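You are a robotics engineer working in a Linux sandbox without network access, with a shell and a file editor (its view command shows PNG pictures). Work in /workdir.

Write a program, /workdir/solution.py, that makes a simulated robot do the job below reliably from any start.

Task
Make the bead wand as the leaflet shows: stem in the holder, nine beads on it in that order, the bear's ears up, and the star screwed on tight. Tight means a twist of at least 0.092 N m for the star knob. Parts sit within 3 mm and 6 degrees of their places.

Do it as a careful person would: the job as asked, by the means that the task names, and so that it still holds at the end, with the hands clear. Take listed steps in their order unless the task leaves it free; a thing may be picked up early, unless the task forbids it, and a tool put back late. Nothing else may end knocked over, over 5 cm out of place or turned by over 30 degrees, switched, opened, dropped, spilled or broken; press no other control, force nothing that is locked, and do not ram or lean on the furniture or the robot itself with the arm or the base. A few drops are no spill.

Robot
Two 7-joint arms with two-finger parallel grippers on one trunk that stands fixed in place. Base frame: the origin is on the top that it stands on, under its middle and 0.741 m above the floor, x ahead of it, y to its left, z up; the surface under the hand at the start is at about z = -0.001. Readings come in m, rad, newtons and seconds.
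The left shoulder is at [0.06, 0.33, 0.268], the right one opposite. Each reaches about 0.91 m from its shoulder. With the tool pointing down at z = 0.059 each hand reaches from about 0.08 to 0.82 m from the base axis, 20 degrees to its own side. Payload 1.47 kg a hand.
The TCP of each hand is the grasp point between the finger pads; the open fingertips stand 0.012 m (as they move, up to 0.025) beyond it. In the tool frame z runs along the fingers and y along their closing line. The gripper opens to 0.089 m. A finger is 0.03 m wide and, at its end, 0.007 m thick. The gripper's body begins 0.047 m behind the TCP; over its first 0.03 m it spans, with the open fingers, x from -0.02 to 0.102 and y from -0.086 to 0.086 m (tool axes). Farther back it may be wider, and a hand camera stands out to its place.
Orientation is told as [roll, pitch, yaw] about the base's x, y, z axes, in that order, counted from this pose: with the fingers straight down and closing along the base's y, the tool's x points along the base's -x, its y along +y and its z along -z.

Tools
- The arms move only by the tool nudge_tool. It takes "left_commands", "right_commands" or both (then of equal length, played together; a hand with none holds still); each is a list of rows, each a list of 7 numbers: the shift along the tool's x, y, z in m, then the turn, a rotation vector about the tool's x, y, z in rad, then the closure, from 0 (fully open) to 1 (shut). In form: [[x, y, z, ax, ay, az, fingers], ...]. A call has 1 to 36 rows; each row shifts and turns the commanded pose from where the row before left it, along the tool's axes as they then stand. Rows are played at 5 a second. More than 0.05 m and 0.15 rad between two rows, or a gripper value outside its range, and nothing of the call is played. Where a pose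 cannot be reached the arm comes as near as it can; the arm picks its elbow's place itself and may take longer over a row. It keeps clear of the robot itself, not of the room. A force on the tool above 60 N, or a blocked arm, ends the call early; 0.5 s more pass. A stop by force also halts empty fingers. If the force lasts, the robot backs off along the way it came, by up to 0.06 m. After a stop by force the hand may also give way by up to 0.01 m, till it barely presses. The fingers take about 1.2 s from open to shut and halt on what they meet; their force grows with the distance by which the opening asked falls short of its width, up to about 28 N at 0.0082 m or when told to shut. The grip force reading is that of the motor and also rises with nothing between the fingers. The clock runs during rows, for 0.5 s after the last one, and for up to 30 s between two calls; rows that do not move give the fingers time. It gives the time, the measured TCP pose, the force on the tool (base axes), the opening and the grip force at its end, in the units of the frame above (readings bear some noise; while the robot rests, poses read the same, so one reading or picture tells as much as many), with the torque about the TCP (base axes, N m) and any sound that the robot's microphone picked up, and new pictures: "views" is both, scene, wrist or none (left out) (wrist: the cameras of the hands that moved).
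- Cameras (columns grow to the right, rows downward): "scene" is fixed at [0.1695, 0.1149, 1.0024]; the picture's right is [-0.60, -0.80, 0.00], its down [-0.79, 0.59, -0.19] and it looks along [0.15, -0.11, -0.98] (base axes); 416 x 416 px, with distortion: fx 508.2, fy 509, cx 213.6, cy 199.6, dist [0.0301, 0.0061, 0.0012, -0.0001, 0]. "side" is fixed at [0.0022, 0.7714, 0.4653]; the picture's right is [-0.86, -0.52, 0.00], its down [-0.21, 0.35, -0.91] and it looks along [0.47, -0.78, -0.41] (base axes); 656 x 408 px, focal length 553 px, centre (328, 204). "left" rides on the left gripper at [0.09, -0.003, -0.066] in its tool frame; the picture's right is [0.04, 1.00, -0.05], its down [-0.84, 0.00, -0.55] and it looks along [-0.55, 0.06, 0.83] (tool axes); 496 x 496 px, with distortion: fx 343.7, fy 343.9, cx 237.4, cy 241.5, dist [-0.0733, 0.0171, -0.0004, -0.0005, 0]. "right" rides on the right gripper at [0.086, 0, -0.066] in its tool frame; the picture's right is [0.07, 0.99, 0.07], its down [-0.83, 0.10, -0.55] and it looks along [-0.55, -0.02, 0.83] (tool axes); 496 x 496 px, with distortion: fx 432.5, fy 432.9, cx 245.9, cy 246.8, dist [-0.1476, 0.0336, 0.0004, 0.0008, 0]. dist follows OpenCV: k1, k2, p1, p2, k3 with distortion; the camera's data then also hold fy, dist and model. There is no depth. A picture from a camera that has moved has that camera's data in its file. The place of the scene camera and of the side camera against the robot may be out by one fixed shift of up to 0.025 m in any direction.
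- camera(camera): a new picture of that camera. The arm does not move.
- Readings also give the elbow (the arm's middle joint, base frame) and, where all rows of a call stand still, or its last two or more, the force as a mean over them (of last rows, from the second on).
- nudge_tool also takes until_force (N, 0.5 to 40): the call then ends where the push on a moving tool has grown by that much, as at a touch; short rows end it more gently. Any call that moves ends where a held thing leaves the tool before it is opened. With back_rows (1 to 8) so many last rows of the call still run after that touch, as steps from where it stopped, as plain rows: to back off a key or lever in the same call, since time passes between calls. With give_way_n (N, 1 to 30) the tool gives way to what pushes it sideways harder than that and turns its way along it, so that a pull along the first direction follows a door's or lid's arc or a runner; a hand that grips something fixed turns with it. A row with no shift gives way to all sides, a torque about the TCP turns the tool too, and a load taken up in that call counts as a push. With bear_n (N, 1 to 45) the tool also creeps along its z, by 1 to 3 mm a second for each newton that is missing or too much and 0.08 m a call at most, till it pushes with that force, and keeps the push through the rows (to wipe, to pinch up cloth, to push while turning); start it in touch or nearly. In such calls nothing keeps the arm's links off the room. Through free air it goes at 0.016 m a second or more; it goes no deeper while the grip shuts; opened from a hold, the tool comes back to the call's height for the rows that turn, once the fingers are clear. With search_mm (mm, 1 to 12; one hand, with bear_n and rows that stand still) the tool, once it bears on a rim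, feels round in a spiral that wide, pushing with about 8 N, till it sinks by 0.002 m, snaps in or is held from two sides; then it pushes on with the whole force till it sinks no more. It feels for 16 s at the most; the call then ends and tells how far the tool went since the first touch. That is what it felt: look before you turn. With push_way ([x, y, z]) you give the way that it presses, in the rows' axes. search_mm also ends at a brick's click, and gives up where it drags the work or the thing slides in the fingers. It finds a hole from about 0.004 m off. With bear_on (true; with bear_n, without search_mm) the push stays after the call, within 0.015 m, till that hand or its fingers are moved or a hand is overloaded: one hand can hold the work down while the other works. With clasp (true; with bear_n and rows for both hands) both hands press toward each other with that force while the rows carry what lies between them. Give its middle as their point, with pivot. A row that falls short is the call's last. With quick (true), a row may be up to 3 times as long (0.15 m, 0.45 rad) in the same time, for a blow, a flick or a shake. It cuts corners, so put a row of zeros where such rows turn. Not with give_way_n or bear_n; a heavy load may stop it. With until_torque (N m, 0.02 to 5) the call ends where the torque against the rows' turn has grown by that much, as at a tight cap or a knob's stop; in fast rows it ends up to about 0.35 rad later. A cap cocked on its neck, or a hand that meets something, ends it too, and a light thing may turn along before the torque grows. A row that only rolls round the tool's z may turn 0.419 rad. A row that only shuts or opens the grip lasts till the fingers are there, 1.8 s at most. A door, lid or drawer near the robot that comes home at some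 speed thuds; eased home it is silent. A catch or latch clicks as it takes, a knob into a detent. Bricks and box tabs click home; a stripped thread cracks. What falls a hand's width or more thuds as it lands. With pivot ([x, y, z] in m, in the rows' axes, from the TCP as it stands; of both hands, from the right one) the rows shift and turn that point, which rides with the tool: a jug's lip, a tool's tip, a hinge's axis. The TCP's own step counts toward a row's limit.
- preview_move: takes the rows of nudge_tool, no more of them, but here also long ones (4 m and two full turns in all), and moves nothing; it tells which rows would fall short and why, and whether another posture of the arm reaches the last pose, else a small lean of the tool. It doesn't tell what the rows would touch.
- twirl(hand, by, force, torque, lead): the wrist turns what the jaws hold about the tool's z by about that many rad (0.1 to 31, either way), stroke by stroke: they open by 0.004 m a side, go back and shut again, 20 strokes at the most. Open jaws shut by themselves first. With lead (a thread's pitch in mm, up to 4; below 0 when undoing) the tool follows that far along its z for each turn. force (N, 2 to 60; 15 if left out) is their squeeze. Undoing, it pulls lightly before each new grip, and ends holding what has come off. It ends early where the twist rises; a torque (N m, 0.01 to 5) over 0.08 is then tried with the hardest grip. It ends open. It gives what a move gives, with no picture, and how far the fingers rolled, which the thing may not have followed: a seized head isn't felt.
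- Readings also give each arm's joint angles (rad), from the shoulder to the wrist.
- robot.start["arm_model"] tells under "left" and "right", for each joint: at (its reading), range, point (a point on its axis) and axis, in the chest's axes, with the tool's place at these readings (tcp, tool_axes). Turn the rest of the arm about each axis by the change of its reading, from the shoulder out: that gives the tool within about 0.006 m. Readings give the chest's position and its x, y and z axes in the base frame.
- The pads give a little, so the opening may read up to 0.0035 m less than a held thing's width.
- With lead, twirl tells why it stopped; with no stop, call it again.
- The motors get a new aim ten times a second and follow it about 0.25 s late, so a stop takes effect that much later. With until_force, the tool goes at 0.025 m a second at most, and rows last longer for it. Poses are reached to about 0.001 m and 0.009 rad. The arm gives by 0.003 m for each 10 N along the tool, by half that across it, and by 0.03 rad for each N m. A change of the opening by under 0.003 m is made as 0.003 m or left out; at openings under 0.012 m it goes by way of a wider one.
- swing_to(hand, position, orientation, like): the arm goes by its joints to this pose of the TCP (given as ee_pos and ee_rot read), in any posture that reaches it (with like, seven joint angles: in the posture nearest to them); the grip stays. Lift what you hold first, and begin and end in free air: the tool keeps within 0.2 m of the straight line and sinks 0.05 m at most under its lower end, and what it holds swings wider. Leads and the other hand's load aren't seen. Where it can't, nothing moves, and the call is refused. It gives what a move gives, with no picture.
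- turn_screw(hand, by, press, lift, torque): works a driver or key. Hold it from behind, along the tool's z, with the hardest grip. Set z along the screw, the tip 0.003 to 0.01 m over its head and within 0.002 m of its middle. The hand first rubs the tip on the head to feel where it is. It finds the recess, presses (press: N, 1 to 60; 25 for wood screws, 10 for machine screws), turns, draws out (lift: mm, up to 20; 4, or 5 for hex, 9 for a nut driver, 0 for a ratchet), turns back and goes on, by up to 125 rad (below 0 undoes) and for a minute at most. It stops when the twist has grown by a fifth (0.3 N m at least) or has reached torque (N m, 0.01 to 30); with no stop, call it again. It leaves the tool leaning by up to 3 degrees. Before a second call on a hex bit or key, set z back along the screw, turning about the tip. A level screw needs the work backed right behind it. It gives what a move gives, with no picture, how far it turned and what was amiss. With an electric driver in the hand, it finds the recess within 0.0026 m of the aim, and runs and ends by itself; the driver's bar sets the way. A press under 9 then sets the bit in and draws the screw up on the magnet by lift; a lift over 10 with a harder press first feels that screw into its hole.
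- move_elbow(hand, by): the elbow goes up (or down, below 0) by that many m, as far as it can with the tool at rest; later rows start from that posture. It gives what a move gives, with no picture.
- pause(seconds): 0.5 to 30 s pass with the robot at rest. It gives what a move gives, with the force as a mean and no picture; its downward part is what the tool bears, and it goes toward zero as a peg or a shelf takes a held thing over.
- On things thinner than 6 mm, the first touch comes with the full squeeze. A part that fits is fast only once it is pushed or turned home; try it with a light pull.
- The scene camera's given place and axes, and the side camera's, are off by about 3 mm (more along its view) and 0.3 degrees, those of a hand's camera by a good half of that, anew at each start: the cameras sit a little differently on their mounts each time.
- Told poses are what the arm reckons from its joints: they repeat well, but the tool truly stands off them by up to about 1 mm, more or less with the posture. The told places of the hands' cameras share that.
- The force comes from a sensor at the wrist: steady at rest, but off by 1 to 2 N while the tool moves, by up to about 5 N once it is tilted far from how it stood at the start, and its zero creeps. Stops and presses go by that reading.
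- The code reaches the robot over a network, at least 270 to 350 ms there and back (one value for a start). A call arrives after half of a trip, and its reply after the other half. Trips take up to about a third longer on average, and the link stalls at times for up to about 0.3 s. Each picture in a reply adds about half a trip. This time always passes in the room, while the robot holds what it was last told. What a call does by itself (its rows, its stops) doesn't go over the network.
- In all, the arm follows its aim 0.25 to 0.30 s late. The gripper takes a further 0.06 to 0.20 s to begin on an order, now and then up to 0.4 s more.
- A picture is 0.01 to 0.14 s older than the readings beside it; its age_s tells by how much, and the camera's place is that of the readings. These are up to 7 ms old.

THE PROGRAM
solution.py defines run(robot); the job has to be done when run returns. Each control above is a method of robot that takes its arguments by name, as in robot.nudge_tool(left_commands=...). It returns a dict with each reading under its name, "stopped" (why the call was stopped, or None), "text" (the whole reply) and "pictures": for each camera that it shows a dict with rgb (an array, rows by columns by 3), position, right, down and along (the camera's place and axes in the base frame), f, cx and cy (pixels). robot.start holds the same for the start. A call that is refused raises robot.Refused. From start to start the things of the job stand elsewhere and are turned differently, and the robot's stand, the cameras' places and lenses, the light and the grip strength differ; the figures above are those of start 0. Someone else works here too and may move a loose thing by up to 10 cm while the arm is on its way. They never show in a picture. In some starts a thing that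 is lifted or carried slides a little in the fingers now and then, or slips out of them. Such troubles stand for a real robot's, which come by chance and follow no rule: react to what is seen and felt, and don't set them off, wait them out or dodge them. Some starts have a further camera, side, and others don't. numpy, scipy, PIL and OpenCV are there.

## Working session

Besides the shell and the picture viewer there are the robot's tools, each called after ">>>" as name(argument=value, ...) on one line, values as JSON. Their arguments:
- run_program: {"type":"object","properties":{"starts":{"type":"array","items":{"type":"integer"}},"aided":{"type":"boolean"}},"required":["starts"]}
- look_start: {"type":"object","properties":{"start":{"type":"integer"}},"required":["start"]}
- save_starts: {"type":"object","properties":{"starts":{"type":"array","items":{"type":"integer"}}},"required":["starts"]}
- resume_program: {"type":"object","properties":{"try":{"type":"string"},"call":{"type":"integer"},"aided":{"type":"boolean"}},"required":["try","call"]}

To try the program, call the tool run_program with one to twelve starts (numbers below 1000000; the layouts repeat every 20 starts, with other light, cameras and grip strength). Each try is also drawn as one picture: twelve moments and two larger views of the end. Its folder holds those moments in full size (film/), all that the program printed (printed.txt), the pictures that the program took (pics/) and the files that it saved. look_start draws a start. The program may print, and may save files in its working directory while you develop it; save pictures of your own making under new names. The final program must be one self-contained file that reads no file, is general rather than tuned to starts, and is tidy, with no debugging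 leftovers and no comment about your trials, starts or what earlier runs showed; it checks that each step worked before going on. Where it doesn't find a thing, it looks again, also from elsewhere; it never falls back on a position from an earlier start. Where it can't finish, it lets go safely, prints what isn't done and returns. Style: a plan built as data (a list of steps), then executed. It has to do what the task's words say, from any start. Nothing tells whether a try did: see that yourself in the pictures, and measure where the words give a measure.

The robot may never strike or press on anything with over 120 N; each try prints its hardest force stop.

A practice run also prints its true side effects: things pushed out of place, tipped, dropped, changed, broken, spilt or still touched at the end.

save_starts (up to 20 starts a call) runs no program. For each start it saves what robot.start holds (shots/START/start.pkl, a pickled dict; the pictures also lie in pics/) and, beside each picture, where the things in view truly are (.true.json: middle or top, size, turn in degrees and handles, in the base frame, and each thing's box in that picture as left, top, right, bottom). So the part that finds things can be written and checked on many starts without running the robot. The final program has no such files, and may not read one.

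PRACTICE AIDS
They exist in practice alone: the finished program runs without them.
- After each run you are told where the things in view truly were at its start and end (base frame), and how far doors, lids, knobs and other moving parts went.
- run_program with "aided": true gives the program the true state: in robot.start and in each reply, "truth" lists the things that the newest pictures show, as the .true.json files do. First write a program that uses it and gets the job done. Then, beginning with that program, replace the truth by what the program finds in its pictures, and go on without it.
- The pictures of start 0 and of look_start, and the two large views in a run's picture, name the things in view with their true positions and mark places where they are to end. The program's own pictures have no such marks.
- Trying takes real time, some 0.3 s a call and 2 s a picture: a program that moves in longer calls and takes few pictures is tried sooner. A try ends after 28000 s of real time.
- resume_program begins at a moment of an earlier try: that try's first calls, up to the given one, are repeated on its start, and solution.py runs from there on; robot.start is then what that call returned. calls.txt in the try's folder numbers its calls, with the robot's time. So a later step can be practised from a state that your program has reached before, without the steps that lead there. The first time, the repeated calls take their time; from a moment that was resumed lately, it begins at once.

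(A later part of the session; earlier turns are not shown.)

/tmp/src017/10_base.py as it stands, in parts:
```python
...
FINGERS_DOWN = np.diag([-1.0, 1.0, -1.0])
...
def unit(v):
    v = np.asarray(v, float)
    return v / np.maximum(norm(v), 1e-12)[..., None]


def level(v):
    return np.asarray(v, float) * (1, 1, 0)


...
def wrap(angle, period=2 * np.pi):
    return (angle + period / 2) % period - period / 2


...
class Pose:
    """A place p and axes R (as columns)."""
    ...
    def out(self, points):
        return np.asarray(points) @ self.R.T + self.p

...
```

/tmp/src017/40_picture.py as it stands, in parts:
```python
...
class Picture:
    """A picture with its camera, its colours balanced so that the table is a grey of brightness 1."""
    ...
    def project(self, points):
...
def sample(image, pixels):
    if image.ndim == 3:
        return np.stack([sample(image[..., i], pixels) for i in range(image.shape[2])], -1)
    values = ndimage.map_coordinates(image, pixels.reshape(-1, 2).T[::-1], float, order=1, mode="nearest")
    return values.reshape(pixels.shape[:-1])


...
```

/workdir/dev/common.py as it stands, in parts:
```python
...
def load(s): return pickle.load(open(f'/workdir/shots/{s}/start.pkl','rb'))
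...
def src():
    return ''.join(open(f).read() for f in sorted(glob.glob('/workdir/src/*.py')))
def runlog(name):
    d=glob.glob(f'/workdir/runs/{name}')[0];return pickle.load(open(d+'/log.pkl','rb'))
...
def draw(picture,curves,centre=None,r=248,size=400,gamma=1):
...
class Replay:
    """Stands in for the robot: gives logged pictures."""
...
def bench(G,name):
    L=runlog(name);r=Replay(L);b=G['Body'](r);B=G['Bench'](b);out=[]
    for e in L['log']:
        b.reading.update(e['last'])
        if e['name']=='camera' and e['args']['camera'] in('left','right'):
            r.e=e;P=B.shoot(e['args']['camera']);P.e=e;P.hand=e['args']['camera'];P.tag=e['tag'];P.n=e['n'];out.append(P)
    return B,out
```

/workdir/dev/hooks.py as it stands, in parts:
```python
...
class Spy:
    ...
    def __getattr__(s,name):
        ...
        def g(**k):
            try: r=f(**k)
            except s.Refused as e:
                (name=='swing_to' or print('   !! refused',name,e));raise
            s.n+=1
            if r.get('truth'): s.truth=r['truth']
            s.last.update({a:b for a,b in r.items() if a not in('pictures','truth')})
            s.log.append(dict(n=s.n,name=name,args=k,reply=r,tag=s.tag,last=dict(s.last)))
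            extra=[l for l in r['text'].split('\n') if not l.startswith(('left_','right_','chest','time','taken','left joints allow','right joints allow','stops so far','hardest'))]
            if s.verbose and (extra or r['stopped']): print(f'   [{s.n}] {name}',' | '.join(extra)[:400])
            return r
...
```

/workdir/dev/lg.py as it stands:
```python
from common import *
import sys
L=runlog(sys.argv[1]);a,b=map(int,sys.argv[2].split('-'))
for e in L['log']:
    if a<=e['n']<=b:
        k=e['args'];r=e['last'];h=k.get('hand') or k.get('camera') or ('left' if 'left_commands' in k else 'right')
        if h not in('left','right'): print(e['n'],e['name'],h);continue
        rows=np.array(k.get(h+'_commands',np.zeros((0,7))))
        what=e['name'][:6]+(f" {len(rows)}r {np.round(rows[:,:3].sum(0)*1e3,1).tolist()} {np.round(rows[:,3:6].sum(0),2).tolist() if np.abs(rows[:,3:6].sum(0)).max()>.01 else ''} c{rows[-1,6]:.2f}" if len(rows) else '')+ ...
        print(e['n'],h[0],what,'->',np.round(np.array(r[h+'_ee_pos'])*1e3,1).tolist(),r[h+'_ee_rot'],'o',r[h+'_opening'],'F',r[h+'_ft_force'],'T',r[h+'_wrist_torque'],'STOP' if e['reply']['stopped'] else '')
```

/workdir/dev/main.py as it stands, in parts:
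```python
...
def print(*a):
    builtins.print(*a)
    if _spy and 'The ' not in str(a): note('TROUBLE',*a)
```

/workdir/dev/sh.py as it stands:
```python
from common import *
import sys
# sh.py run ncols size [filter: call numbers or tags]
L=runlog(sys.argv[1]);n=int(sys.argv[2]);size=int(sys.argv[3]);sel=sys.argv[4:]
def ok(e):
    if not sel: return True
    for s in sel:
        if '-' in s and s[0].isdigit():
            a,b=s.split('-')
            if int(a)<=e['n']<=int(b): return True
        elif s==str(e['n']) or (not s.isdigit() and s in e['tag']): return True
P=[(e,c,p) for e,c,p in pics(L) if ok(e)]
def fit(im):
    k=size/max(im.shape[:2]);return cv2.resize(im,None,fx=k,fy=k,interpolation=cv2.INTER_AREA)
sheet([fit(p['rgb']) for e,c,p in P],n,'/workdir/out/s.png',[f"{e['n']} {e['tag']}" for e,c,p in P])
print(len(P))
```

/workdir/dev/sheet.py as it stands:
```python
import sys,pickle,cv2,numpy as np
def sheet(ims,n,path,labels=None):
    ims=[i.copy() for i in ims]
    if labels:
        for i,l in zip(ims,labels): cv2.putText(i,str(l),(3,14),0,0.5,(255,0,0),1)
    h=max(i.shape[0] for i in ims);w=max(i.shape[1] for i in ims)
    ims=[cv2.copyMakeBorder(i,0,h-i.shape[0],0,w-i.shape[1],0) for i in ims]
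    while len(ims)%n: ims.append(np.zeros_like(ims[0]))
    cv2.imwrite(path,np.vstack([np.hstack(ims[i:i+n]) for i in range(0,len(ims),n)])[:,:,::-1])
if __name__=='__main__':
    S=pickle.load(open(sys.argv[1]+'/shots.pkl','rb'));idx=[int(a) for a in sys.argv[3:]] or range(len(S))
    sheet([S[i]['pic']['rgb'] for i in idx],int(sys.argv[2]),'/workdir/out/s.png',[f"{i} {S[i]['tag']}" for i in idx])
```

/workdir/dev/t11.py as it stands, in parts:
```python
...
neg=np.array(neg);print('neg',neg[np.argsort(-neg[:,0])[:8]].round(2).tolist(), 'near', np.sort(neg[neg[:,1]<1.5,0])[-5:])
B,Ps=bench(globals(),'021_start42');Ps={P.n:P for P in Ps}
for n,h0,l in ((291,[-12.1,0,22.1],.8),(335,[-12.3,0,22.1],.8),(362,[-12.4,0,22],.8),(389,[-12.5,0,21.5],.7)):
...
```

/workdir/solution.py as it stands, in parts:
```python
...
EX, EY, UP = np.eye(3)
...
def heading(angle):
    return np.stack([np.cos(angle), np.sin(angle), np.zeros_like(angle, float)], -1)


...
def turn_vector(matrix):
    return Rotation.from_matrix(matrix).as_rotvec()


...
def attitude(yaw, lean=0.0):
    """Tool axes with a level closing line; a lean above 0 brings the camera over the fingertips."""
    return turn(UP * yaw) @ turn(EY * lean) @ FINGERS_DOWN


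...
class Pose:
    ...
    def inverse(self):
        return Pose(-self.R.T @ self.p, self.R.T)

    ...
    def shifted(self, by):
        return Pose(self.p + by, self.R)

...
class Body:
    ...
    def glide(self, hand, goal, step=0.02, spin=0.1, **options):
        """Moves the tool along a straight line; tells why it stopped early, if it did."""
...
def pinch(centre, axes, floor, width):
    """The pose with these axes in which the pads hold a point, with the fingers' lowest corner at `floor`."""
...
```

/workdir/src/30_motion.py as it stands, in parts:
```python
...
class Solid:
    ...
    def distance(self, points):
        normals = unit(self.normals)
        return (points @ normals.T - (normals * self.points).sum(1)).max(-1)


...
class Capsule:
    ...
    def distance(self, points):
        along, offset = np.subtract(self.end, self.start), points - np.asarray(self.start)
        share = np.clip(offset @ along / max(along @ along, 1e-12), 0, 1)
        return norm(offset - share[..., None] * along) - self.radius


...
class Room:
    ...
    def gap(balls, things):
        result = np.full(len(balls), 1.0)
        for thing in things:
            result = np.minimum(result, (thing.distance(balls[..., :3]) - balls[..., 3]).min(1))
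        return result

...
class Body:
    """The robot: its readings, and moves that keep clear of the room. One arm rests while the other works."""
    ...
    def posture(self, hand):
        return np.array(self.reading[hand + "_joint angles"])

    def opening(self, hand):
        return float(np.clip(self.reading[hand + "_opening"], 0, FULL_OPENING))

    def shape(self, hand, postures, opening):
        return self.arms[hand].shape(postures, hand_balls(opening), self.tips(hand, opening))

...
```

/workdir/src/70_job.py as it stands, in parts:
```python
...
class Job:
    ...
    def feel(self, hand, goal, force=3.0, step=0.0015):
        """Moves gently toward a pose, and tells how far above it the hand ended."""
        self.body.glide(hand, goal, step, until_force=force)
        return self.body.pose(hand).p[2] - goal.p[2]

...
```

```bash
cd /workdir/dev; sed -i "s/'stops so far','hardest'/'stops so far','hardest','head pan'/" hooks.py main.py; python lg.py 022_start57 41-68 | cut -c1-175 | sed 's/nudge_//; s/until_force/uf/'; grep -v "head pan" ../runs/022_start57/notes.txt | head -20 | cut -c1-170; python sh.py 022_start57 5 320 9 11 40 45 49 55 89 94 122 148
```

```text
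41 l  2r [10.6, 0.3, 22.6]  c0.66  -> [390.4, 117.2, 58.9] [0.0, -0.442, 1.347] o 0.0296 F [-0.2, 0.1, 0.6] T [-0.05, -0.02, -0.04] 
42 l  13r [10.6, -0.0, 22.6]  c0.66 uf=3.0 -> [390.9, 116.8, 34.2] [0.0, -0.442, 1.347] o 0.0296 F [0.2, 0.2, 0.3] T [-0.04, 0.03, -0.02] 
43 l  1r [0.0, 0.0, 0.0]  c1.00  -> [390.9, 116.7, 34.4] [0.0, -0.44, 1.347] o 0.0152 F [0.3, -0.1, 0.2] T [-0.02, 0.06, -0.01] 
44 l  4r [-29.8, -0.0, -63.3]  c1.00  -> [391.2, 117.7, 104.9] [0.0, -0.44, 1.347] o 0.0152 F [0.0, 0.1, -0.1] T [-0.03, -0.01, -0.03] 
45 l camera  -> [391.2, 117.7, 104.9] [0.0, -0.44, 1.347] o 0.0152 F [0.0, 0.1, -0.1] T [-0.03, -0.01, -0.03] 
46 l swing_  -> [399.5, -29.0, 69.5] [-0.358, 0.087, 1.292] o 0.0152 F [-0.2, 0.1, -0.8] T [0.04, -0.01, -0.02] 
47 l swing_  -> [298.7, -137.3, 146.3] [-0.454, 0.869, 1.122] o 0.0152 F [0.0, -0.4, -0.6] T [0.09, 0.02, 0.01] 
48 l swing_  -> [257.1, -71.8, 108.1] [0.004, 1.128, 1.506] o 0.0152 F [-0.2, -0.2, -0.9] T [0.05, 0.01, 0.03] 
49 l camera  -> [257.1, -71.8, 108.1] [0.004, 1.128, 1.506] o 0.0152 F [-0.2, -0.2, -0.9] T [0.05, 0.01, 0.03] 
50 l  1r [-17.9, -0.0, 8.0]  c1.00  -> [257.1, -72.1, 87.3] [-0.002, 1.117, 1.501] o 0.0152 F [-0.1, 0.0, -0.5] T [0.07, 0.01, 0.02] 
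51 l  16r [-21.6, -0.0, 10.4]  c1.00 uf=4.0 -> [258.4, -71.9, 76.1] [-0.007, 1.119, 1.498] o 0.0152 F [0.1, -0.1, 0.8] T [0.08, 0.0, 0.02] STOP
52 l  8r [-10.7, 1.2, 5.2]  c1.00 uf=7.0 -> [258.3, -71.7, 76.3] [-0.005, 1.122, 1.492] o 0.0152 F [1.9, -1.4, 0.8] T [0.0, -0.07, 0.05] STOP
53 l  2r [0.0, 0.0, 0.0]  c1.00 bear_n=6 search_mm=4 -> [256.7, -70.0, 74.2] [-0.009, 1.138, 1.543] o 0.0136 F [-1.6, 4.1, 6.9] T [0.05, 0.03, 0.03] 
54 l  2r [27.2, -0.1, -12.6]  c1.00  -> [258.1, -71.4, 102.1] [-0.012, 1.135, 1.543] o 0.0136 F [-0.1, -0.1, -0.7] T [0.05, 0.01, 0.02] 
55 l camera  -> [258.1, -71.4, 102.1] [-0.012, 1.135, 1.543] o 0.0136 F [-0.1, -0.1, -0.7] T [0.05, 0.01, 0.02] 
56 l  6r [-12.3, -12.4, 8.2] [-0.51, -0.06, 0.25] c1.00  -> [270.7, -76.5, 87.7] [-0.008, 1.072, 0.974] o 0.0136 F [-0.4, -0.1, -0.8] T [0.02, -0.04, 0.08] 
57 l  1r [1.7, 2.7, -0.8]  c1.00  -> [268.3, -75.3, 89.7] [0.007, 1.074, 0.979] o 0.0136 F [-0.2, -0.3, -0.8] T [0.03, -0.01, 0.03] 
58 l  16r [-21.1, 0.0, 11.4]  c1.00 uf=4.0 -> [268.0, -76.0, 75.7] [0.003, 1.079, 0.976] o 0.0136 F [-0.3, 0.0, 0.4] T [0.02, -0.02, 0.05] STOP
59 l  7r [-9.3, 0.2, 3.9]  c1.00 uf=7.0 -> [268.1, -75.7, 75.6] [0.0, 1.086, 0.972] o 0.0136 F [-0.1, -0.4, 0.8] T [0.05, -0.03, 0.03] STOP
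60 l  2r [0.0, 0.0, 0.0]  c1.00 bear_n=6 search_mm=4 -> [268.5, -75.8, 75.7] [0.03, 1.08, 0.998] o 0.0132 F [0.0, -2.0, 3.1] T [-0.08, 0.02, 0.05] 
61 l  2r [26.4, 0.4, -14.1]  c1.00  -> [267.8, -75.2, 104.3] [0.031, 1.081, 0.999] o 0.0132 F [-0.4, -0.1, -0.5] T [0.05, -0.05, 0.08] 
62 l camera  -> [267.8, -75.2, 104.3] [0.031, 1.081, 0.999] o 0.0132 F [-0.4, -0.1, -0.5] T [0.05, -0.05, 0.08] 
63 l  1r [-14.4, 0.5, 7.1] [0.01, -0.0, 0.01] c1.00  -> [267.9, -74.4, 88.6] [-0.003, 1.075, 0.977] o 0.0132 F [-0.3, 0.0, -0.4] T [0.06, -0.05, 0.07] 
64 l  16r [-21.1, 0.0, 11.4]  c1.00 uf=4.0 -> [268.0, -75.1, 76.4] [-0.009, 1.075, 0.972] o 0.0132 F [-0.7, -1.1, 0.5] T [0.01, -0.07, 0.1] STOP
65 l  8r [-9.6, -0.1, 4.9]  c1.00 uf=7.0 -> [267.7, -75.5, 75.7] [-0.014, 1.08, 0.963] o 0.0132 F [-1.2, -2.7, 1.3] T [-0.07, -0.01, 0.07] STOP
66 l  2r [0.0, 0.0, 0.0]  c1.00 bear_n=6 search_mm=4 -> [268.6, -76.6, 75.2] [0.028, 1.075, 1.004] o 0.0132 F [-0.5, -0.5, 0.7] T [0.02, -0.03, 0.07] STOP
67 l  2r [26.8, 0.4, -14.5]  c1.00  -> [267.8, -76.1, 105.9] [0.03, 1.073, 1.005] o 0.0132 F [-0.2, 0.0, -1.0] T [0.0, 0.0, 0.05] 
68 l  6r [1.9, 12.1, -0.9] [0.47, 0.06, -0.22] c1.00  -> [257.3, -71.7, 108.3] [-0.005, 1.131, 1.496] o 0.0132 F [-0.1, 0.1, -0.3] T [0.08, 0.01, 0.02] 
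[5] read_leaflet ['white', 'purple', 'yellow', 'pink', 'brown', 'green', 'blue', 'pink', 'white']
[5] STEP read the leaflet True 7.4
[11] find_holder [255.8, -93.3, 30.5] scale 1.134 table -0.0052 found 0.78
[11] STEP find the holder True 23.2
[22] STEP look over the bench True 43.8
[28] examine ('brown', ([254.1, -5.8, 5.7], [0.0, 0.0, 1.0]))
[30] examine ('pink', ([180.5, -78.8, 3.0], [0.0, 0.0, 1.0]))
[30] STEP make room round the holder True 59.2
[45] measure_held_stem stem hold [-33.7, -0.0, 39.2] lean 64.7 found 0.79 open 0.0152 err [0.9, 0.3, -0.3] tilt 90 true 90
[49] measure_held_stem stem hold [-33.6, -0.0, 40.1] lean 64.2 found 0.87 open 0.0152 err [-0.1, 0.2, -0.2] tilt 0 true 0
[55] measure_held_stem stem hold [-32.7, 0.3, 42.7] lean 61.7 found 0.89 open 0.0136 err [-1.4, -0.2, 2.6] tilt 3 true 3
[62] measure_held_stem stem hold [-32.7, 0.1, 42.8] lean 61.6 found 0.91 open 0.0132 err [-1.2, -0.3, 2.7] tilt 1 true 1
[68] TROUBLE put the stem in the holder: the stem doesn't go into the holder
[80] stem_stands (False, [0.0, -0.2, 0.0, 1.4], np.float64(0.91))
[94] TROUBLE put the stem in the holder: the stem sits badly in the fingers
[105] stem_stands (False, [0.0, 0.0, 1.0, -0.7], np.float64(0.29))
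[122] TROUBLE put the stem in the holder: the stem sits badly in the fingers
[134] stem_stands (False, [0.0, -0.2, 0.5, 4.4], np.float64(0.3))
[148] TROUBLE put the stem in the holder: the stem sits badly in the fingers
[159] stem_stands (False, [0.0, -0.2, 0.7, -2.1], np.float64(0.29))
10
```

View /workdir/out/s.png

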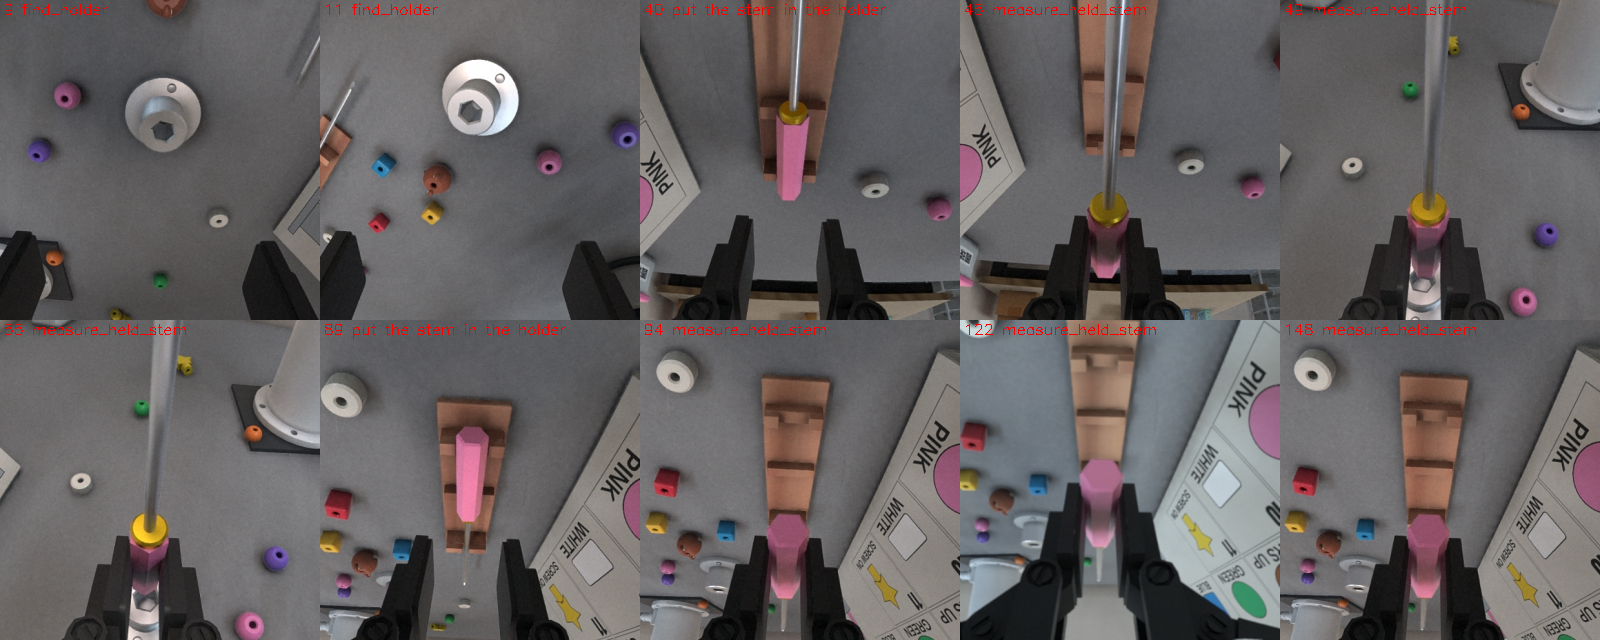

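```bash
cd /workdir/dev; cat > si.py <<'EOF'
from common import *
import sys,re
exec(src())
for d in sorted(sum([glob.glob('/workdir/runs/'+g) for g in sys.argv[1:]],[])):
    name=d.split('/')[-1];L=runlog(name);v=[f for f in L['fits'] if f['by']=='fit_holder'][-1]['values']
    E=[e for e in L['log'] if e['tag']=='insert_stem' and e['name']=='nudge_tool']
    h='left' if 'left_commands' in E[0]['args'] else 'right'
    def pose(e): return Pose(np.array(e['last'][h+'_ee_pos']),Rotation.from_euler('xyz',e['last'][h+'_ee_rot']).as_matrix()@FINGERS_DOWN)
    m=[re.search(r'hold (\[.*?\]) lean (\S+)',l) for l in open(d+'/notes.txt') if 'measure_held_stem' in l][1];hp=np.array(eval(m[1]))/1e3
    T=[t for e in L['log'] if e['n']>E[-1]['n']+6 for t in e['reply'].get('truth') or [] if 'stem' in t['name'] and t['tilt']<2]
    true=np.mean([t['centre'] for t in T],0) if T else v[:3]
    F=[e for e in E if 'until_force' in e['args']]
    P=pose(F[0]);A=np.array([unit(level(P.R[:,2])),unit(level(P.R[:,1]))])
    def rel(e): return (A@(pose(e).out(hp)-v[:3])*1e3).round(1).tolist()+[round(float((pose(e).out(hp)-v[:3])[2]*1e3),1)]
    print(name[4:],h[0],'sock err',(A@(v[:3]-true)*1e3).round(1).tolist(),'ang',round(np.degrees(wrap(v[3]-np.radians(T[0]['yaw']),np.pi/3))) if T else '', 'touch',rel(F[0]),'end',rel(E[-1]),'n',len(E),'open/s',round(E[0]['last'][h+'_opening']/v[4]*1e3,1),'lean',m[2])
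EOF
python si.py '021*' '022*' '01[67]_start17'
```

```text
start17 l sock err [-0.4, 0.2] ang -29 touch [0.3, 0.2, -13.2] end [0.3, 0.2, -13.2] n 2 open/s 13.4 lean 64.4
start40 r sock err [0.1, 0.0] ang -29 touch [0.7, -0.2, -13.6] end [0.7, -0.2, -13.6] n 2 open/s 13.4 lean 65.2
start41 r sock err [0.2, -0.5] ang -30 touch [0.3, 0.3, -2.4] end [1.2, 1.0, -18.6] n 4 open/s 13.7 lean 65.0
start42 r sock err [-0.3, -0.4] ang -29 touch [1.1, -0.1, -12.3] end [1.1, -0.1, -12.3] n 2 open/s 13.6 lean 64.5
start43 r sock err [0.5, 0.3] ang -29 touch [-0.5, -0.4, -14.2] end [-0.5, -0.4, -14.2] n 2 open/s 13.7 lean 64.8
start44 r sock err [0.6, -0.1] ang 29 touch [0.2, -0.5, -2.7] end [0.7, -0.3, -24.7] n 4 open/s 13.6 lean 64.7
start45 l sock err [-0.5, -0.1] ang -29 touch [0.5, 0.5, -14.6] end [0.5, 0.5, -14.6] n 2 open/s 13.6 lean 64.7
start46 r sock err [0.2, -0.2] ang 28 touch [0.1, -0.1, -14.2] end [0.1, -0.1, -14.2] n 2 open/s 13.5 lean 64.9
start47 r sock err [-0.0, 0.3] ang 29 touch [0.3, -0.4, -1.1] end [1.0, 0.2, -20.7] n 4 open/s 13.7 lean 64.4
start48 r sock err [-0.6, -0.5] ang 30 touch [0.1, 0.3, -6.1] end [-0.3, 0.3, -11.7] n 3 open/s 13.6 lean 64.8
start49 l sock err [0.1, 0.0] ang 29 touch [-0.0, 0.2, -13.8] end [-0.0, 0.2, -13.8] n 2 open/s 13.7 lean 64.8
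start50 r sock err [0.6, -0.7] ang 29 touch [0.9, -0.2, -13.7] end [0.9, -0.2, -13.7] n 2 open/s 13.5 lean 64.9
start51 l sock err [0.0, 0.3] ang 30 touch [0.5, 0.2, -0.8] end [0.9, 0.1, -18.6] n 4 open/s 13.7 lean 64.6
start52 r sock err [0.0, -0.1] ang -30 touch [0.1, -0.1, -14.9] end [0.1, -0.1, -14.9] n 2 open/s 13.5 lean 64.8
start53 r sock err [-0.6, -0.2] ang 29 touch [0.7, -0.2, -11.2] end [0.7, -0.2, -11.2] n 2 open/s 13.7 lean 64.7
start54 l sock err [0.7, 0.2] ang -29 touch [0.6, -0.5, -0.5] end [0.2, -0.5, -13.2] n 3 open/s 13.6 lean 64.1
start55 r sock err [-0.2, -0.5] ang -29 touch [0.5, -0.5, -1.0] end [1.5, -0.4, -14.0] n 3 open/s 13.7 lean 64.8
start56 r sock err [-0.5, -1.1] ang -29 touch [0.1, 0.4, -1.7] end [0.3, 0.6, -19.5] n 4 open/s 13.4 lean 65.1
start57 l sock err [0.0, 0.0] ang  touch [-0.1, -1.3, -2.2] end [-1.7, -0.6, 26.7] n 16 open/s 13.4 lean 64.2
start59 l sock err [0.0, -0.3] ang -30 touch [0.6, 0.1, -1.8] end [0.6, 0.2, -13.4] n 3 open/s 13.8 lean 64.9
start62 l sock err [0.7, 0.2] ang 30 touch [-0.2, -0.0, -14.1] end [-0.2, -0.0, -14.1] n 2 open/s 13.7 lean 64.4
start68 r sock err [-0.2, 0.3] ang -29 touch [0.5, 0.1, -2.9] end [0.5, 0.2, -13.5] n 3 open/s 13.7 lean 64.9
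start78 l sock err [-0.2, -0.3] ang 30 touch [1.1, 0.2, -0.7] end [1.1, 0.6, -21.9] n 4 open/s 13.5 lean 64.6
```

```bash
cd /workdir/dev; cat > r1.py <<'EOF'
from common import *
exec(src())
for n in ('01[67]_start17','022_start57'):
    L=runlog(n);v=[f for f in L['fits'] if f['by']=='fit_holder'][-1]['values'];print(v,np.degrees(v[3]))
for e in L['log']:
    if e['n'] in(53,60,66): print([l for l in e['reply']['text'].split('\n') if 'touch' in l or 'stopped' in l])
    if e['n'] in(49,55,62): print([(t['centre'],t['yaw'],t['tilt']) for t in e['reply']['truth'] if 'stem' in t['name']])
B,Ps=bench(globals(),'022_start57');Ps={P.n:P for P in Ps};ims=[]
for n in (9,11,45,49,55,62):
    P=Ps[n];key=float(P.rgb[::7,::7].sum());f=[f for f in L['fits'] if any(k==key for k,_ in f['views'])][-1]
    c=[c[1] for k,c in f['views'] if k==key];ims.append(draw(P,c,np.vstack(c).mean(0)+(0,25*(n>20)),90,500,.7))
sheet(ims,3,'/workdir/out/s.png',['']*6)
EOF
python r1.py
```

```text
[ 0.2569 -0.0925  0.0296 -0.2142  1.1288] -12.273747698160824
[ 0.2558 -0.0933  0.0305 -0.0697  1.1342] -3.9959617354301415
[([0.256, -0.093, 0.174], -94.0, 0)]
['the left tool went since the first touch: [-0.0013, 0.0019, -0.0018]']
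[([0.257, -0.088, 0.17], -59.0, 3)]
['the left tool went since the first touch: [0.0007, 0.0001, 0.0]']
[([0.257, -0.092, 0.171], -94.0, 1)]
['the left tool went since the first touch: [0.0004, -0.0008, -0.0002]', 'stopped in row 2 (left hand): it sank and bears again, or is held from two sides; the commanded pose is now the measured one']
```

View /workdir/out/s.png

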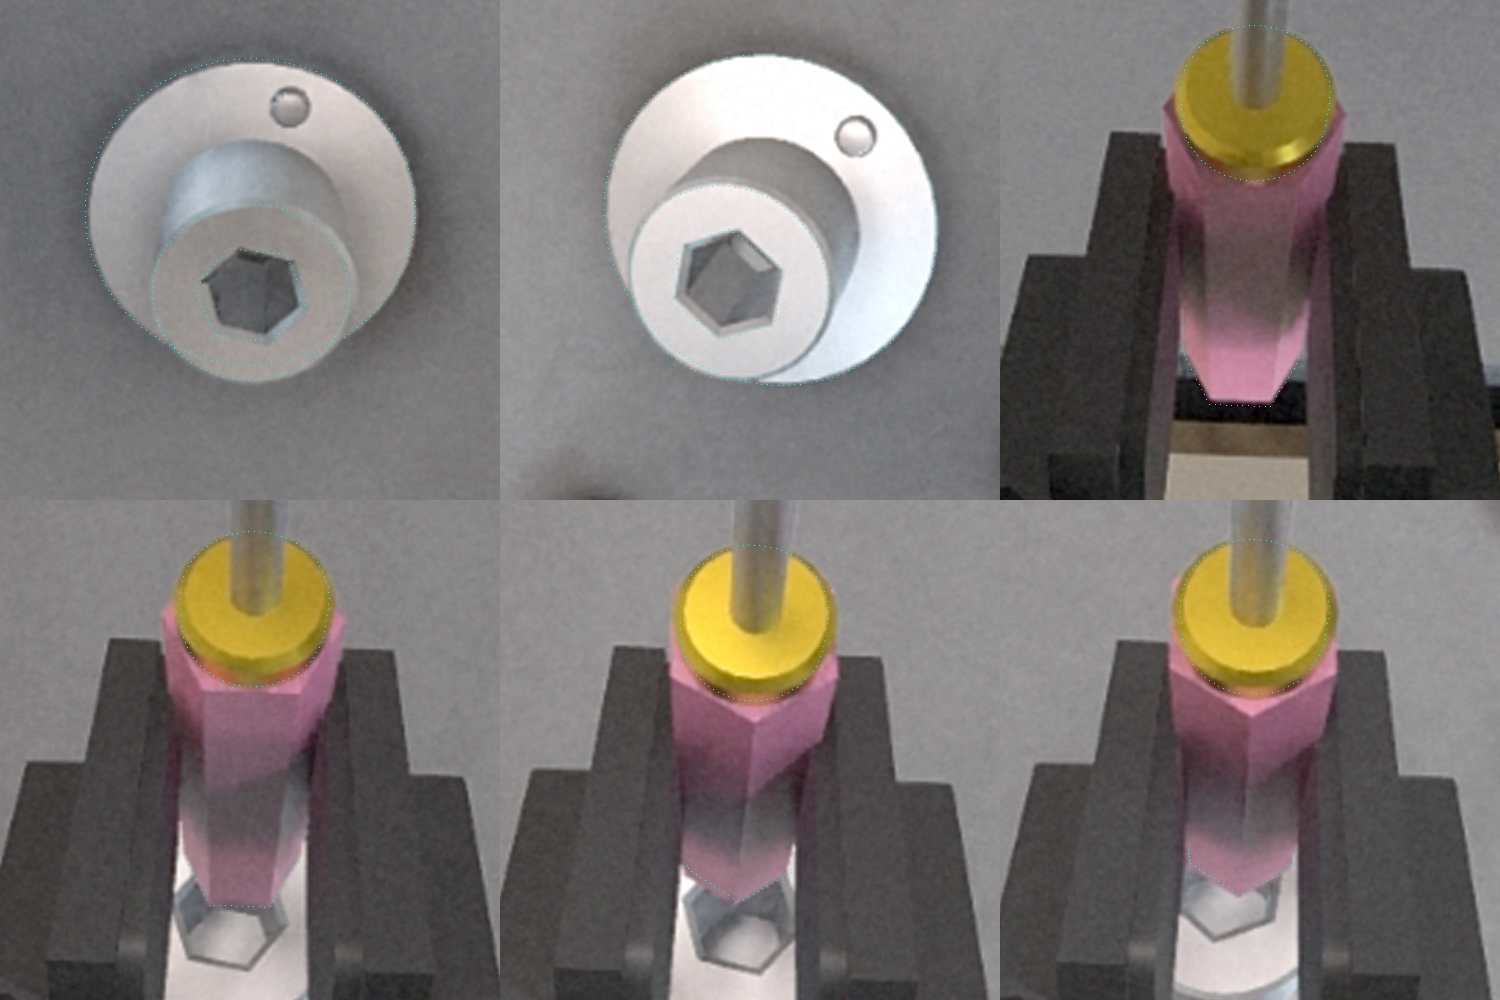

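```bash
cd /workdir/dev; cat > hc.py <<'EOF'
from common import *
import sys
exec(src())
items=[]
for d in sorted(sum([glob.glob('/workdir/runs/'+g) for g in sys.argv[1:]],[])):
    name=d.split('/')[-1];L=runlog(name);F=[f for f in L['fits'] if f['by']=='fit_holder']
    L['log'],full=L['log'][:16],L['log'];import common;common.runlog=lambda n:L
    B,Ps=common.bench(globals(),name);keys=[k for k,_ in F[-1]['views']];Ps=[P for P in Ps if float(P.rgb[::7,::7].sum()) in keys]
    T=[t for e in full if e['tag'] in('bead_sits','bring_to_rod') for t in e['reply'].get('truth') or [] if 'stem' in t['name'] and t['tilt']<2]
    items.append(dict(run=name,layout=int(name.split('start')[1])%20,guess=F[-2]['guess'],old=F[-1]['values'],true=np.mean([t['centre'] for t in T],0) if T else None,
        pics=[(P.e['reply']['pictures'][P.hand],B.shifts[P.hand][1],np.median(B.greys[P.hand],0),P.hidden) for P in Ps]))
pickle.dump(items,open('/tmp/holder.pkl','wb'));print(len(items))
EOF
python hc.py '01[67]*' '02*'
cat > t12.py <<'EOF'
from common import *
exec(src())
items=pickle.load(open('/tmp/holder.pkl','rb'))
def pics(a):
    r=[]
    for d,s,g,h in a['pics']: P=Picture(d,s,g);P.hidden=h;r.append(P)
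    return r
def corners(pictures, mouth, scale,p=1):
    steps = np.linspace(-0.01, 0.01, 81)
    spots = steps + 1j * steps[:, None]
    total=[]
    for picture in pictures:
        light = sample(picture.light, picture.project(mouth + scale * np.dstack([spots.real, spots.imag, 0 * spots.real])))
        down, across = np.gradient(ndimage.gaussian_filter(light, 1.2))
        slope = across + 1j * down
        out = np.abs((spots * np.exp(-1j * np.angle(slope))).real)
        on_side = (out > 0.0055) & (out < 0.008) & (out > 0.85 * np.abs(spots))
        total.append(np.sum(on_side * np.abs(slope)**p * np.exp(6j * np.angle(slope))))
    return [np.angle(-t) / 6 for t in (*total,sum(total))]
by={}
for a in items:
    v=a['old'];c=corners(pics(a),v[:3],v[4],1);c2=corners(pics(a),v[:3],v[4],2)
    by.setdefault(a['layout'],[]).append(np.degrees([v[3],c[2],c2[2],c[0]-c[1],c2[0]-c2[1]]))
for k in sorted(by): r=np.array(by[k]);print(k,r[:,0].round(1),r[:,1].round(1),r[:,2].round(1))
r=np.vstack(list(by.values()));print(r[:,3:].std(0),np.abs(r[:,3:]).max(0))
EOF
python t12.py
```

```text
42
0 [-8.1] [-8.5] [-8.8]
1 [0.6 2.4] [1.8 2.3] [1.6 2.3]
2 [15.7 14.6 13.7] [14.3 14.5 14.2] [14.5 14.4 14.1]
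3 [3.4] [2.7] [2.6]
4 [11.6] [11.7] [11.8]
5 [-4.  -3.2] [-3.8 -3.2] [-3.8 -2.8]
6 [-7.5 -9.9] [-8.2 -8.9] [-7.9 -8.7]
7 [6.6 5.4] [5.9 6.2] [6.1 6. ]
8 [5.1 6.1 4.6 5.6] [4.8 5.1 4.8 5.6] [4.9 5.3 5.  5.7]
9 [ 0.6 -0.2] [0.2 0.8] [0.4 0.7]
10 [-4.3 -3.6] [-3.6 -3.5] [-3.6 -3.4]
11 [2.5 1.8] [1.8 1.7] [1.9 1.8]
12 [14.  13.3] [14.  13.2] [13.8 13.2]
13 [-14.6 -14.5] [-14.9 -15. ] [-14.9 -15. ]
14 [ 9.7 11.1] [9.8 9.7] [10.1 10.1]
15 [14.  13.7] [13.1 13. ] [13.1 13.1]
16 [-5.8 -6.3] [-6.5 -7. ] [-6.6 -7. ]
17 [-12.3  -4. ] [-12.2 -12.8] [-12.2 -12.6]
18 [ -9.3  -9.3 -10.  -10.2] [-10.6  -9.6 -10.3  -9.8] [-10.5  -9.7 -10.4  -9.4]
19 [-1.  -0.6] [-0.9 -0.1] [-0.9  0.1]
[0.9979 0.9602] [3.5002 3.1379]
```

```bash
cd /workdir/dev; cat > r1.py <<'EOF'
from common import *
exec(src())
for n in ('022_start52','022_start78','021_start42'):
    L=runlog(n);b=Body(Replay(L));last=-9
    for e in L['log']:
        t=[l for l in e['reply']['text'].split('\n') if 'out of reach' in l]
        if t and e['n']>last+5:
            last=e['n'];h=t[0].split()[0];b.reading.update(e['last']);P=b.pose(h)
            *links,palm,f=b.shape(h,b.posture(h),b.opening(h));col=b.room.columns
            d=np.min([c.distance(palm[0,:,:3])-palm[0,:,3] for c in col],0)
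            print(e['n'],h,t[0][t[0].index('short'):][:60],P.p.round(3),e['last'][h+'_ee_rot'],'palm',d.min().round(3),d.argmin(),'z',palm[0,d.argmin(),2].round(3),'fingers',b.room.gap(f,col).round(3),'links',[b.room.gap(l,col).round(3)[0].item() for l in links[3:]])
EOF
python r1.py; python sh.py 022_start52 5 320 103 118 131 182-184 204-206; grep -l preview ex*.py
```

```text
104 left short by 0.014 m and 0.0 rad) [ 0.165 -0.283  0.06 ] [-0.001, 0.801, 0.192] palm 0.035 3 z 0.183 fingers [0.033] links [0.213, 0.177, 0.142]
119 right short by 0.012 m and 0.0 rad) [ 0.163 -0.282  0.057] [0.003, 0.902, 0.291] palm 0.046 3 z 0.181 fingers [0.032] links [0.168, 0.159, 0.156]
132 left short by 0.011 m and 0.0 rad) [ 0.158 -0.277  0.056] [-0.002, 0.801, 0.747] palm 0.031 3 z 0.18 fingers [0.027] links [0.213, 0.166, 0.134]
184 right short by 0.01 m and 0.0 rad) [ 0.155 -0.262  0.065] [0.0, 0.899, 1.248] palm 0.047 3 z 0.189 fingers [0.032] links [0.158, 0.135, 0.164]
206 right short by 0.014 m and 0.0 rad) [ 0.174 -0.293  0.07 ] [-0.003, 0.799, -0.218] palm 0.04 3 z 0.193 fingers [0.036] links [0.15, 0.129, 0.139]
137 right short by 0.014 m and 0.0 rad) [ 0.175 -0.366  0.063] [0.0, 0.796, 0.982] palm 0.028 19 z 0.1 fingers [0.035] links [0.123, 0.09, 0.082]
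310 left short by 0.006 m and 0.0 rad) [0.    0.205 0.052] [-0.003, 0.801, 2.878] palm 0.037 16 z 0.09 fingers [0.047] links [0.126, 0.096, 0.081]
5
ex2.py
```

View /workdir/out/s.png

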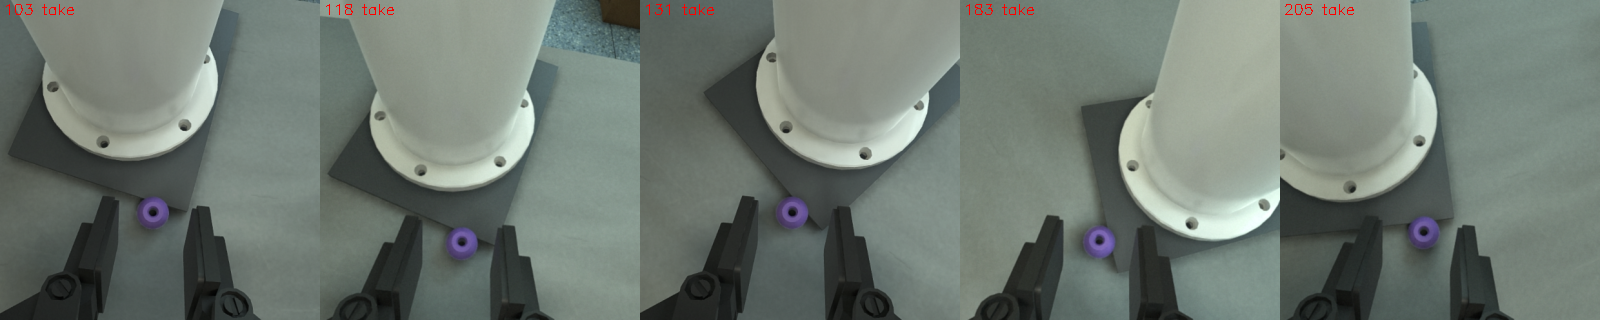

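```bash
cd /workdir; cat > dev/ex12.py <<'EOF'
def run(robot):
    b=Body(robot);h='right';out=[]
    start=b.pose(h)
    def ok(P,closure):
        c=start.inverse()@P
        r=robot.preview_move(right_commands=[[*map(float,c.p),*map(float,turn_vector(c.R)),closure]]);return r
    r=ok(Pose(np.array([.15,-.29,.03]),attitude(0,.8)),.66);print({k:v for k,v in r.items()})
    r=ok(Pose(np.array([.25,-.29,.03]),attitude(0,.8)),.66);print({k:v for k,v in r.items()})
EOF
cat src/*.py dev/ex12.py > solution.py
```

```text
(no output)
```

>>> resume_program(try="022_start52", call=118, aided=true)

```text
start 52: the program ran to its end; ended at 241 s after 2 calls; force stops 0; side effects: none; picture: runs/023_start52/film.png
truly, at the start (base frame, m): wand stem middle [0.367, 0.102, 0.014], turned 17.0 degrees; white ring bead middle [0.399, -0.481, 0.0], turned -127.0 degrees; purple round bead middle [0.198, -0.258, 0.003], turned -167.0 degrees; yellow cube bead middle [0.25, -0.151, 0.003], turned -138.0 degrees; pink round bead middle [0.243, -0.002, 0.003], turned -78.0 degrees; bear head bead middle [0.323, -0.184, 0.006], turned 78.0 degrees; green round bead middle [0.207, -0.14, 0.003], turned -97.0 degrees; blue cube bead middle [0.422, -0.145, 0.003], turned -131.0 degrees; pink round bead middle [0.223, 0.064, 0.003], turned 29.0 degrees; white ring bead middle [0.372, -0.19, 0.0], turned 64.0 degrees; star knob middle [0.268, 0.26, 0.002], turned -47.0 degrees; wand leaflet middle [0.543, 0.004, 0.132], turned -73.0 degrees; orange round bead middle [0.306, -0.295, 0.003], turned -36.0 degrees; white lidded tub middle [0.536, 0.383, 0.026], turned -74.0 degrees; red cube bead middle [0.261, 0.112, 0.003], turned -14.0 degrees; pink lidded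 tub middle [0.504, 0.477, 0.026], turned -99.0 degrees
truly, at the end (base frame, m): wand stem middle [0.324, -0.082, 0.116], turned -77.0 degrees; white ring bead middle [0.399, -0.481, 0.0], turned -127.0 degrees; purple round bead middle [0.148, -0.286, 0.003], turned -168.0 degrees; yellow cube bead middle [0.25, -0.151, 0.003], turned -138.0 degrees; pink round bead middle [0.243, -0.002, 0.003], turned -78.0 degrees; bear head bead middle [0.323, -0.184, 0.006], turned 78.0 degrees; green round bead middle [0.207, -0.14, 0.003], turned -97.0 degrees; blue cube bead middle [0.422, -0.145, 0.003], turned -131.0 degrees; pink round bead middle [0.223, 0.064, 0.003], turned 29.0 degrees; white ring bead middle [0.325, -0.082, 0.082], turned 86.0 degrees; star knob middle [0.268, 0.26, 0.002], turned -47.0 degrees; orange round bead middle [0.306, -0.295, 0.003], turned -36.0 degrees; red cube bead middle [0.261, 0.112, 0.003], turned -14.0 degrees
.088]}, {'name': 'star knob', 'centre': [0.268, 0.26, 0.002], 'size': [0.036, 0.015, 0.046], 'yaw': -47.0, 'tilt': 93, 'foot_top_z': [-0.007, 0.01]}, {'name': 'orange round bead', 'centre': [0.306, -0.295, 0.003], 'size': [0.021, 0.021, 0.016], 'yaw': -36.0, 'tilt': 0, 'foot_top_z': [-0.005, 0.011]}, {'name': 'red cube bead', 'centre': [0.261, 0.112, 0.003], 'size': [0.016, 0.016, 0.016], 'yaw': -14.0, 'tilt': 0, 'foot_top_z': [-0.005, 0.011]}], 'pictures': {}}
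{'stopped': None, 'text': 'every row is in reach', 'every row is in reach': '', 'truth': [{'name': 'wand stem', 'centre': [0.324, -0.082, 0.116], 'size': [0.013, 0.015, 0.226], 'yaw': -77.0, 'tilt': 0, 'foot_top_z': [0.003, 0.229]}, {'name': 'white ring bead', 'centre': [0.399, -0.481, 0.0], 'size': [0.02, 0.02, 0.011], 'yaw': -127.0, 'tilt': 0, 'foot_top_z': [-0.005, 0.006]}, {'name': 'purple round bead', 'centre': [0.148, -0.286, 0.003], 'size': [0.021, 0.021, 0.016], 'yaw': -168.0, 'tilt': 0, 'foot_top_z': [-0.005, 0.011]}, {'name': 'yellow cube bead', 'centre': [0.25, -0.151, 0.003], 'size': [0.016, 0.016, 0.016], 'yaw': -138.0, 'tilt': 0, 'foot_top_z': [-0.005, 0.011]}, {'name': 'pink round bead', 'centre': [0.243, -0.002, 0.003], 'size': [0.021, 0.021, 0.016], 'yaw': -78.0, 'tilt': 0, 'foot_top_z': [-0.005, 0.011]}, {'name': 'bear head bead', 'centre': [0.323, -0.184, 0.006], 'size': [0.028, 0.028, 0.022], 'yaw': 78.0, 'tilt': 0, 'foot_top_z': [-0.005, 0.017]}, {'name': 'green round bead', 'centre': [0.207, -0.14, 0.003], 'size': [0.021, 0.021, 0.016], 'yaw': -97.0, 'tilt': 0, 'foot_top_z': [-0.005, 0.011]}, {'name': 'blue cube bead', 'centre': [0.422, -0.145, 0.003], 'size': [0.016, 0.016, 0.016], 'yaw': -131.0, 'tilt': 0, 'foot_top_z': [-0.005, 0.011]}, {'name': 'pink round bead', 'centre': [0.223, 0.064, 0.003], 'size': [0.021, 0.021, 0.016], 'yaw': 29.0, 'tilt': 0, 'foot_top_z': [-0.005, 0.011]}, {'name': 'white ring bead', 'centre': [0.325, -0.082, 0.082], 'size': [0.02, 0.02, 0.011], 'yaw': 86.0, 'tilt': 0, 'foot_top_z': [0.077, 0.088]}, {'name': 'star knob', 'centre': [0.268, 0.26, 0.002], 'size': [0.036, 0.015, 0.046], 'yaw': -47.0, 'tilt': 93, 'foot_top_z': [-0.007, 0.01]}, {'name': 'orange round bead', 'centre': [0.306, -0.295, 0.003], 'size': [0.021, 0.021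, 0.016], 'yaw': -36.0, 'tilt': 0, 'foot_top_z': [-0.005, 0.011]}, {'name': 'red cube bead', 'centre': [0.261, 0.112, 0.003], 'size': [0.016, 0.016, 0.016], 'yaw': -14.0, 'tilt': 0, 'foot_top_z': [-0.005, 0.011]}], 'pictures': {}}
```

```bash
cd /workdir; cat > dev/ex12.py <<'EOF'
import pickle
def run(robot):
    b=Body(robot);h='right';out=[]
    start=b.pose(h);sh=level(b.arms[h].shoulder)
    for th,dy,lean,op in itertools.product((0,.46,1.0,1.57),(0,.8,1.57),(0,.5,.8,1.1),(0.0,.024,.033)):
        rs=np.arange(.18,.075,-.003)
        poses=[pinch(sh+heading(th)*r+UP*.003,attitude(th+dy,lean),-.005+.0012,.021) for r in rs]
        rows=[]
        for A,B in zip([start]+poses,poses):
            c=A.inverse()@B;rows.append([*map(float,c.p),*map(float,turn_vector(c.R)),1-op/.089])
        try: t=robot.preview_move(right_commands=rows)['text']
        except robot.Refused as e: t='refused '+str(e)
        out.append((th,dy,lean,op,t))
    pickle.dump(out,open('pv.pkl','wb'))
EOF
cat src/*.py dev/ex12.py > solution.py
```

```text
(no output)
```

>>> resume_program(try="022_start52", call=118)

```text
start 52: the program ran to its end; ended at 290 s after 144 calls; force stops 0; side effects: none; picture: runs/024_start52/film.png
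truly, at the start (base frame, m): wand stem middle [0.367, 0.102, 0.014], turned 17.0 degrees; white ring bead middle [0.399, -0.481, 0.0], turned -127.0 degrees; purple round bead middle [0.198, -0.258, 0.003], turned -167.0 degrees; yellow cube bead middle [0.25, -0.151, 0.003], turned -138.0 degrees; pink round bead middle [0.243, -0.002, 0.003], turned -78.0 degrees; bear head bead middle [0.323, -0.184, 0.006], turned 78.0 degrees; green round bead middle [0.207, -0.14, 0.003], turned -97.0 degrees; blue cube bead middle [0.422, -0.145, 0.003], turned -131.0 degrees; pink round bead middle [0.223, 0.064, 0.003], turned 29.0 degrees; white ring bead middle [0.372, -0.19, 0.0], turned 64.0 degrees; star knob middle [0.268, 0.26, 0.002], turned -47.0 degrees; wand leaflet middle [0.543, 0.004, 0.132], turned -73.0 degrees; orange round bead middle [0.306, -0.295, 0.003], turned -36.0 degrees; white lidded tub middle [0.536, 0.383, 0.026], turned -74.0 degrees; red cube bead middle [0.261, 0.112, 0.003], turned -14.0 degrees; pink lidded tub middle [0.504, 0.477, 0.026], turned -99.0 degrees
truly, at the end (base frame, m): wand stem middle [0.324, -0.082, 0.116], turned -77.0 degrees; white ring bead middle [0.399, -0.481, 0.0], turned -127.0 degrees; purple round bead middle [0.148, -0.286, 0.003], turned -168.0 degrees; yellow cube bead middle [0.25, -0.151, 0.003], turned -138.0 degrees; pink round bead middle [0.243, -0.002, 0.003], turned -78.0 degrees; bear head bead middle [0.323, -0.184, 0.006], turned 78.0 degrees; green round bead middle [0.207, -0.14, 0.003], turned -97.0 degrees; blue cube bead middle [0.422, -0.145, 0.003], turned -131.0 degrees; pink round bead middle [0.223, 0.064, 0.003], turned 29.0 degrees; white ring bead middle [0.325, -0.082,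 0.082], turned 86.0 degrees; star knob middle [0.268, 0.26, 0.002], turned -47.0 degrees; orange round bead middle [0.306, -0.295, 0.003], turned -36.0 degrees; red cube bead middle [0.261, 0.112, 0.003], turned -14.0 degrees
```

```bash
cd /workdir/dev; cat > r1.py <<'EOF'
from common import *
import re
out=pickle.load(open(sorted(glob.glob('/workdir/runs/*/pv.pkl'))[-1],'rb'));print(out[7][-1][:500])
rs=np.arange(.18,.075,-.003);T={}
for th,dy,lean,op,t in out:
    m=re.search(r'rows? (\d+)',t);T.setdefault((th,dy),{}).setdefault(lean,[]).append(int(round(rs[int(m[1])-1]*1e3)) if m else 0)
for k,v in T.items(): print(k,v)
EOF
python r1.py
```

```text
right hand would fall short: row 33, 34, 35 (row 33: the arm would meet the robot's body; short by 0.004 m and 0.0 rad; no clear posture reaches the last pose from here)
(0, 0) {0: [180, 180, 180], 0.5: [117, 117, 117], 0.8: [84, 84, 84], 1.1: [81, 81, 81]}
(0, 0.8) {0: [180, 180, 180], 0.5: [108, 108, 108], 0.8: [102, 102, 102], 1.1: [93, 93, 93]}
(0, 1.57) {0: [180, 180, 180], 0.5: [180, 180, 180], 0.8: [135, 135, 135], 1.1: [129, 129, 129]}
(0.46, 0) {0: [180, 180, 180], 0.5: [114, 114, 114], 0.8: [84, 84, 84], 1.1: [81, 81, 81]}
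(0.46, 0.8) {0: [174, 174, 174], 0.5: [108, 108, 108], 0.8: [96, 96, 96], 1.1: [87, 87, 87]}
(0.46, 1.57) {0: [180, 180, 180], 0.5: [180, 180, 180], 0.8: [129, 129, 129], 1.1: [117, 117, 117]}
(1.0, 0) {0: [174, 174, 174], 0.5: [108, 108, 108], 0.8: [78, 78, 78], 1.1: [0, 0, 0]}
(1.0, 0.8) {0: [180, 180, 180], 0.5: [102, 102, 102], 0.8: [90, 90, 90], 1.1: [180, 180, 180]}
(1.0, 1.57) {0: [180, 180, 180], 0.5: [180, 180, 180], 0.8: [180, 180, 180], 1.1: [180, 180, 180]}
(1.57, 0) {0: [180, 180, 180], 0.5: [111, 111, 111], 0.8: [180, 180, 180], 1.1: [180, 180, 180]}
(1.57, 0.8) {0: [180, 180, 180], 0.5: [96, 96, 96], 0.8: [180, 180, 180], 1.1: [180, 180, 180]}
(1.57, 1.57) {0: [180, 180, 180], 0.5: [180, 180, 180], 0.8: [180, 180, 180], 1.1: [180, 180, 180]}
```

```bash
cd /workdir; cat > dev/ex12.py <<'EOF'
def run(robot):
    b=Body(robot);h='right';b.closure[h]=1-b.opening(h)/.089
    def pv(poses):
        rows=[]
        for A,B in zip([b.aim[h]]+poses,poses):
            c=A.inverse()@B;rows.append([*map(float,c.p),*map(float,turn_vector(c.R)),b.closure[h]])
        return robot.preview_move(right_commands=rows)['text'][:150]
    c=np.array([.148,-.286,.003]);R=b.pose(h).R
    G=pinch(c,R,-.0038,.021);back=np.cross(R[:,1],UP)
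    print(b.pose(h).p,G.p,back)
    print('down',pv([G.shifted(UP*z) for z in np.arange(.045,-.001,-.005)]))
    print('side',pv([G.shifted(UP*.045+back*.06)]+[G.shifted(back*z) for z in np.arange(.06,-.001,-.005)]))
    for P in [G.shifted(UP*.045+back*.04),G.shifted(UP*.002+back*.04),G.shifted(UP*.002)]:
        b.glide(h,P,.003,until_force=3);print((b.pose(h).p-G.p).round(3),[l[:200] for l in b.reading['text'].split('\n') if 'reach' in l or 'stopped' in l])
EOF
cat src/*.py dev/ex12.py > solution.py
```

```text
(no output)
```

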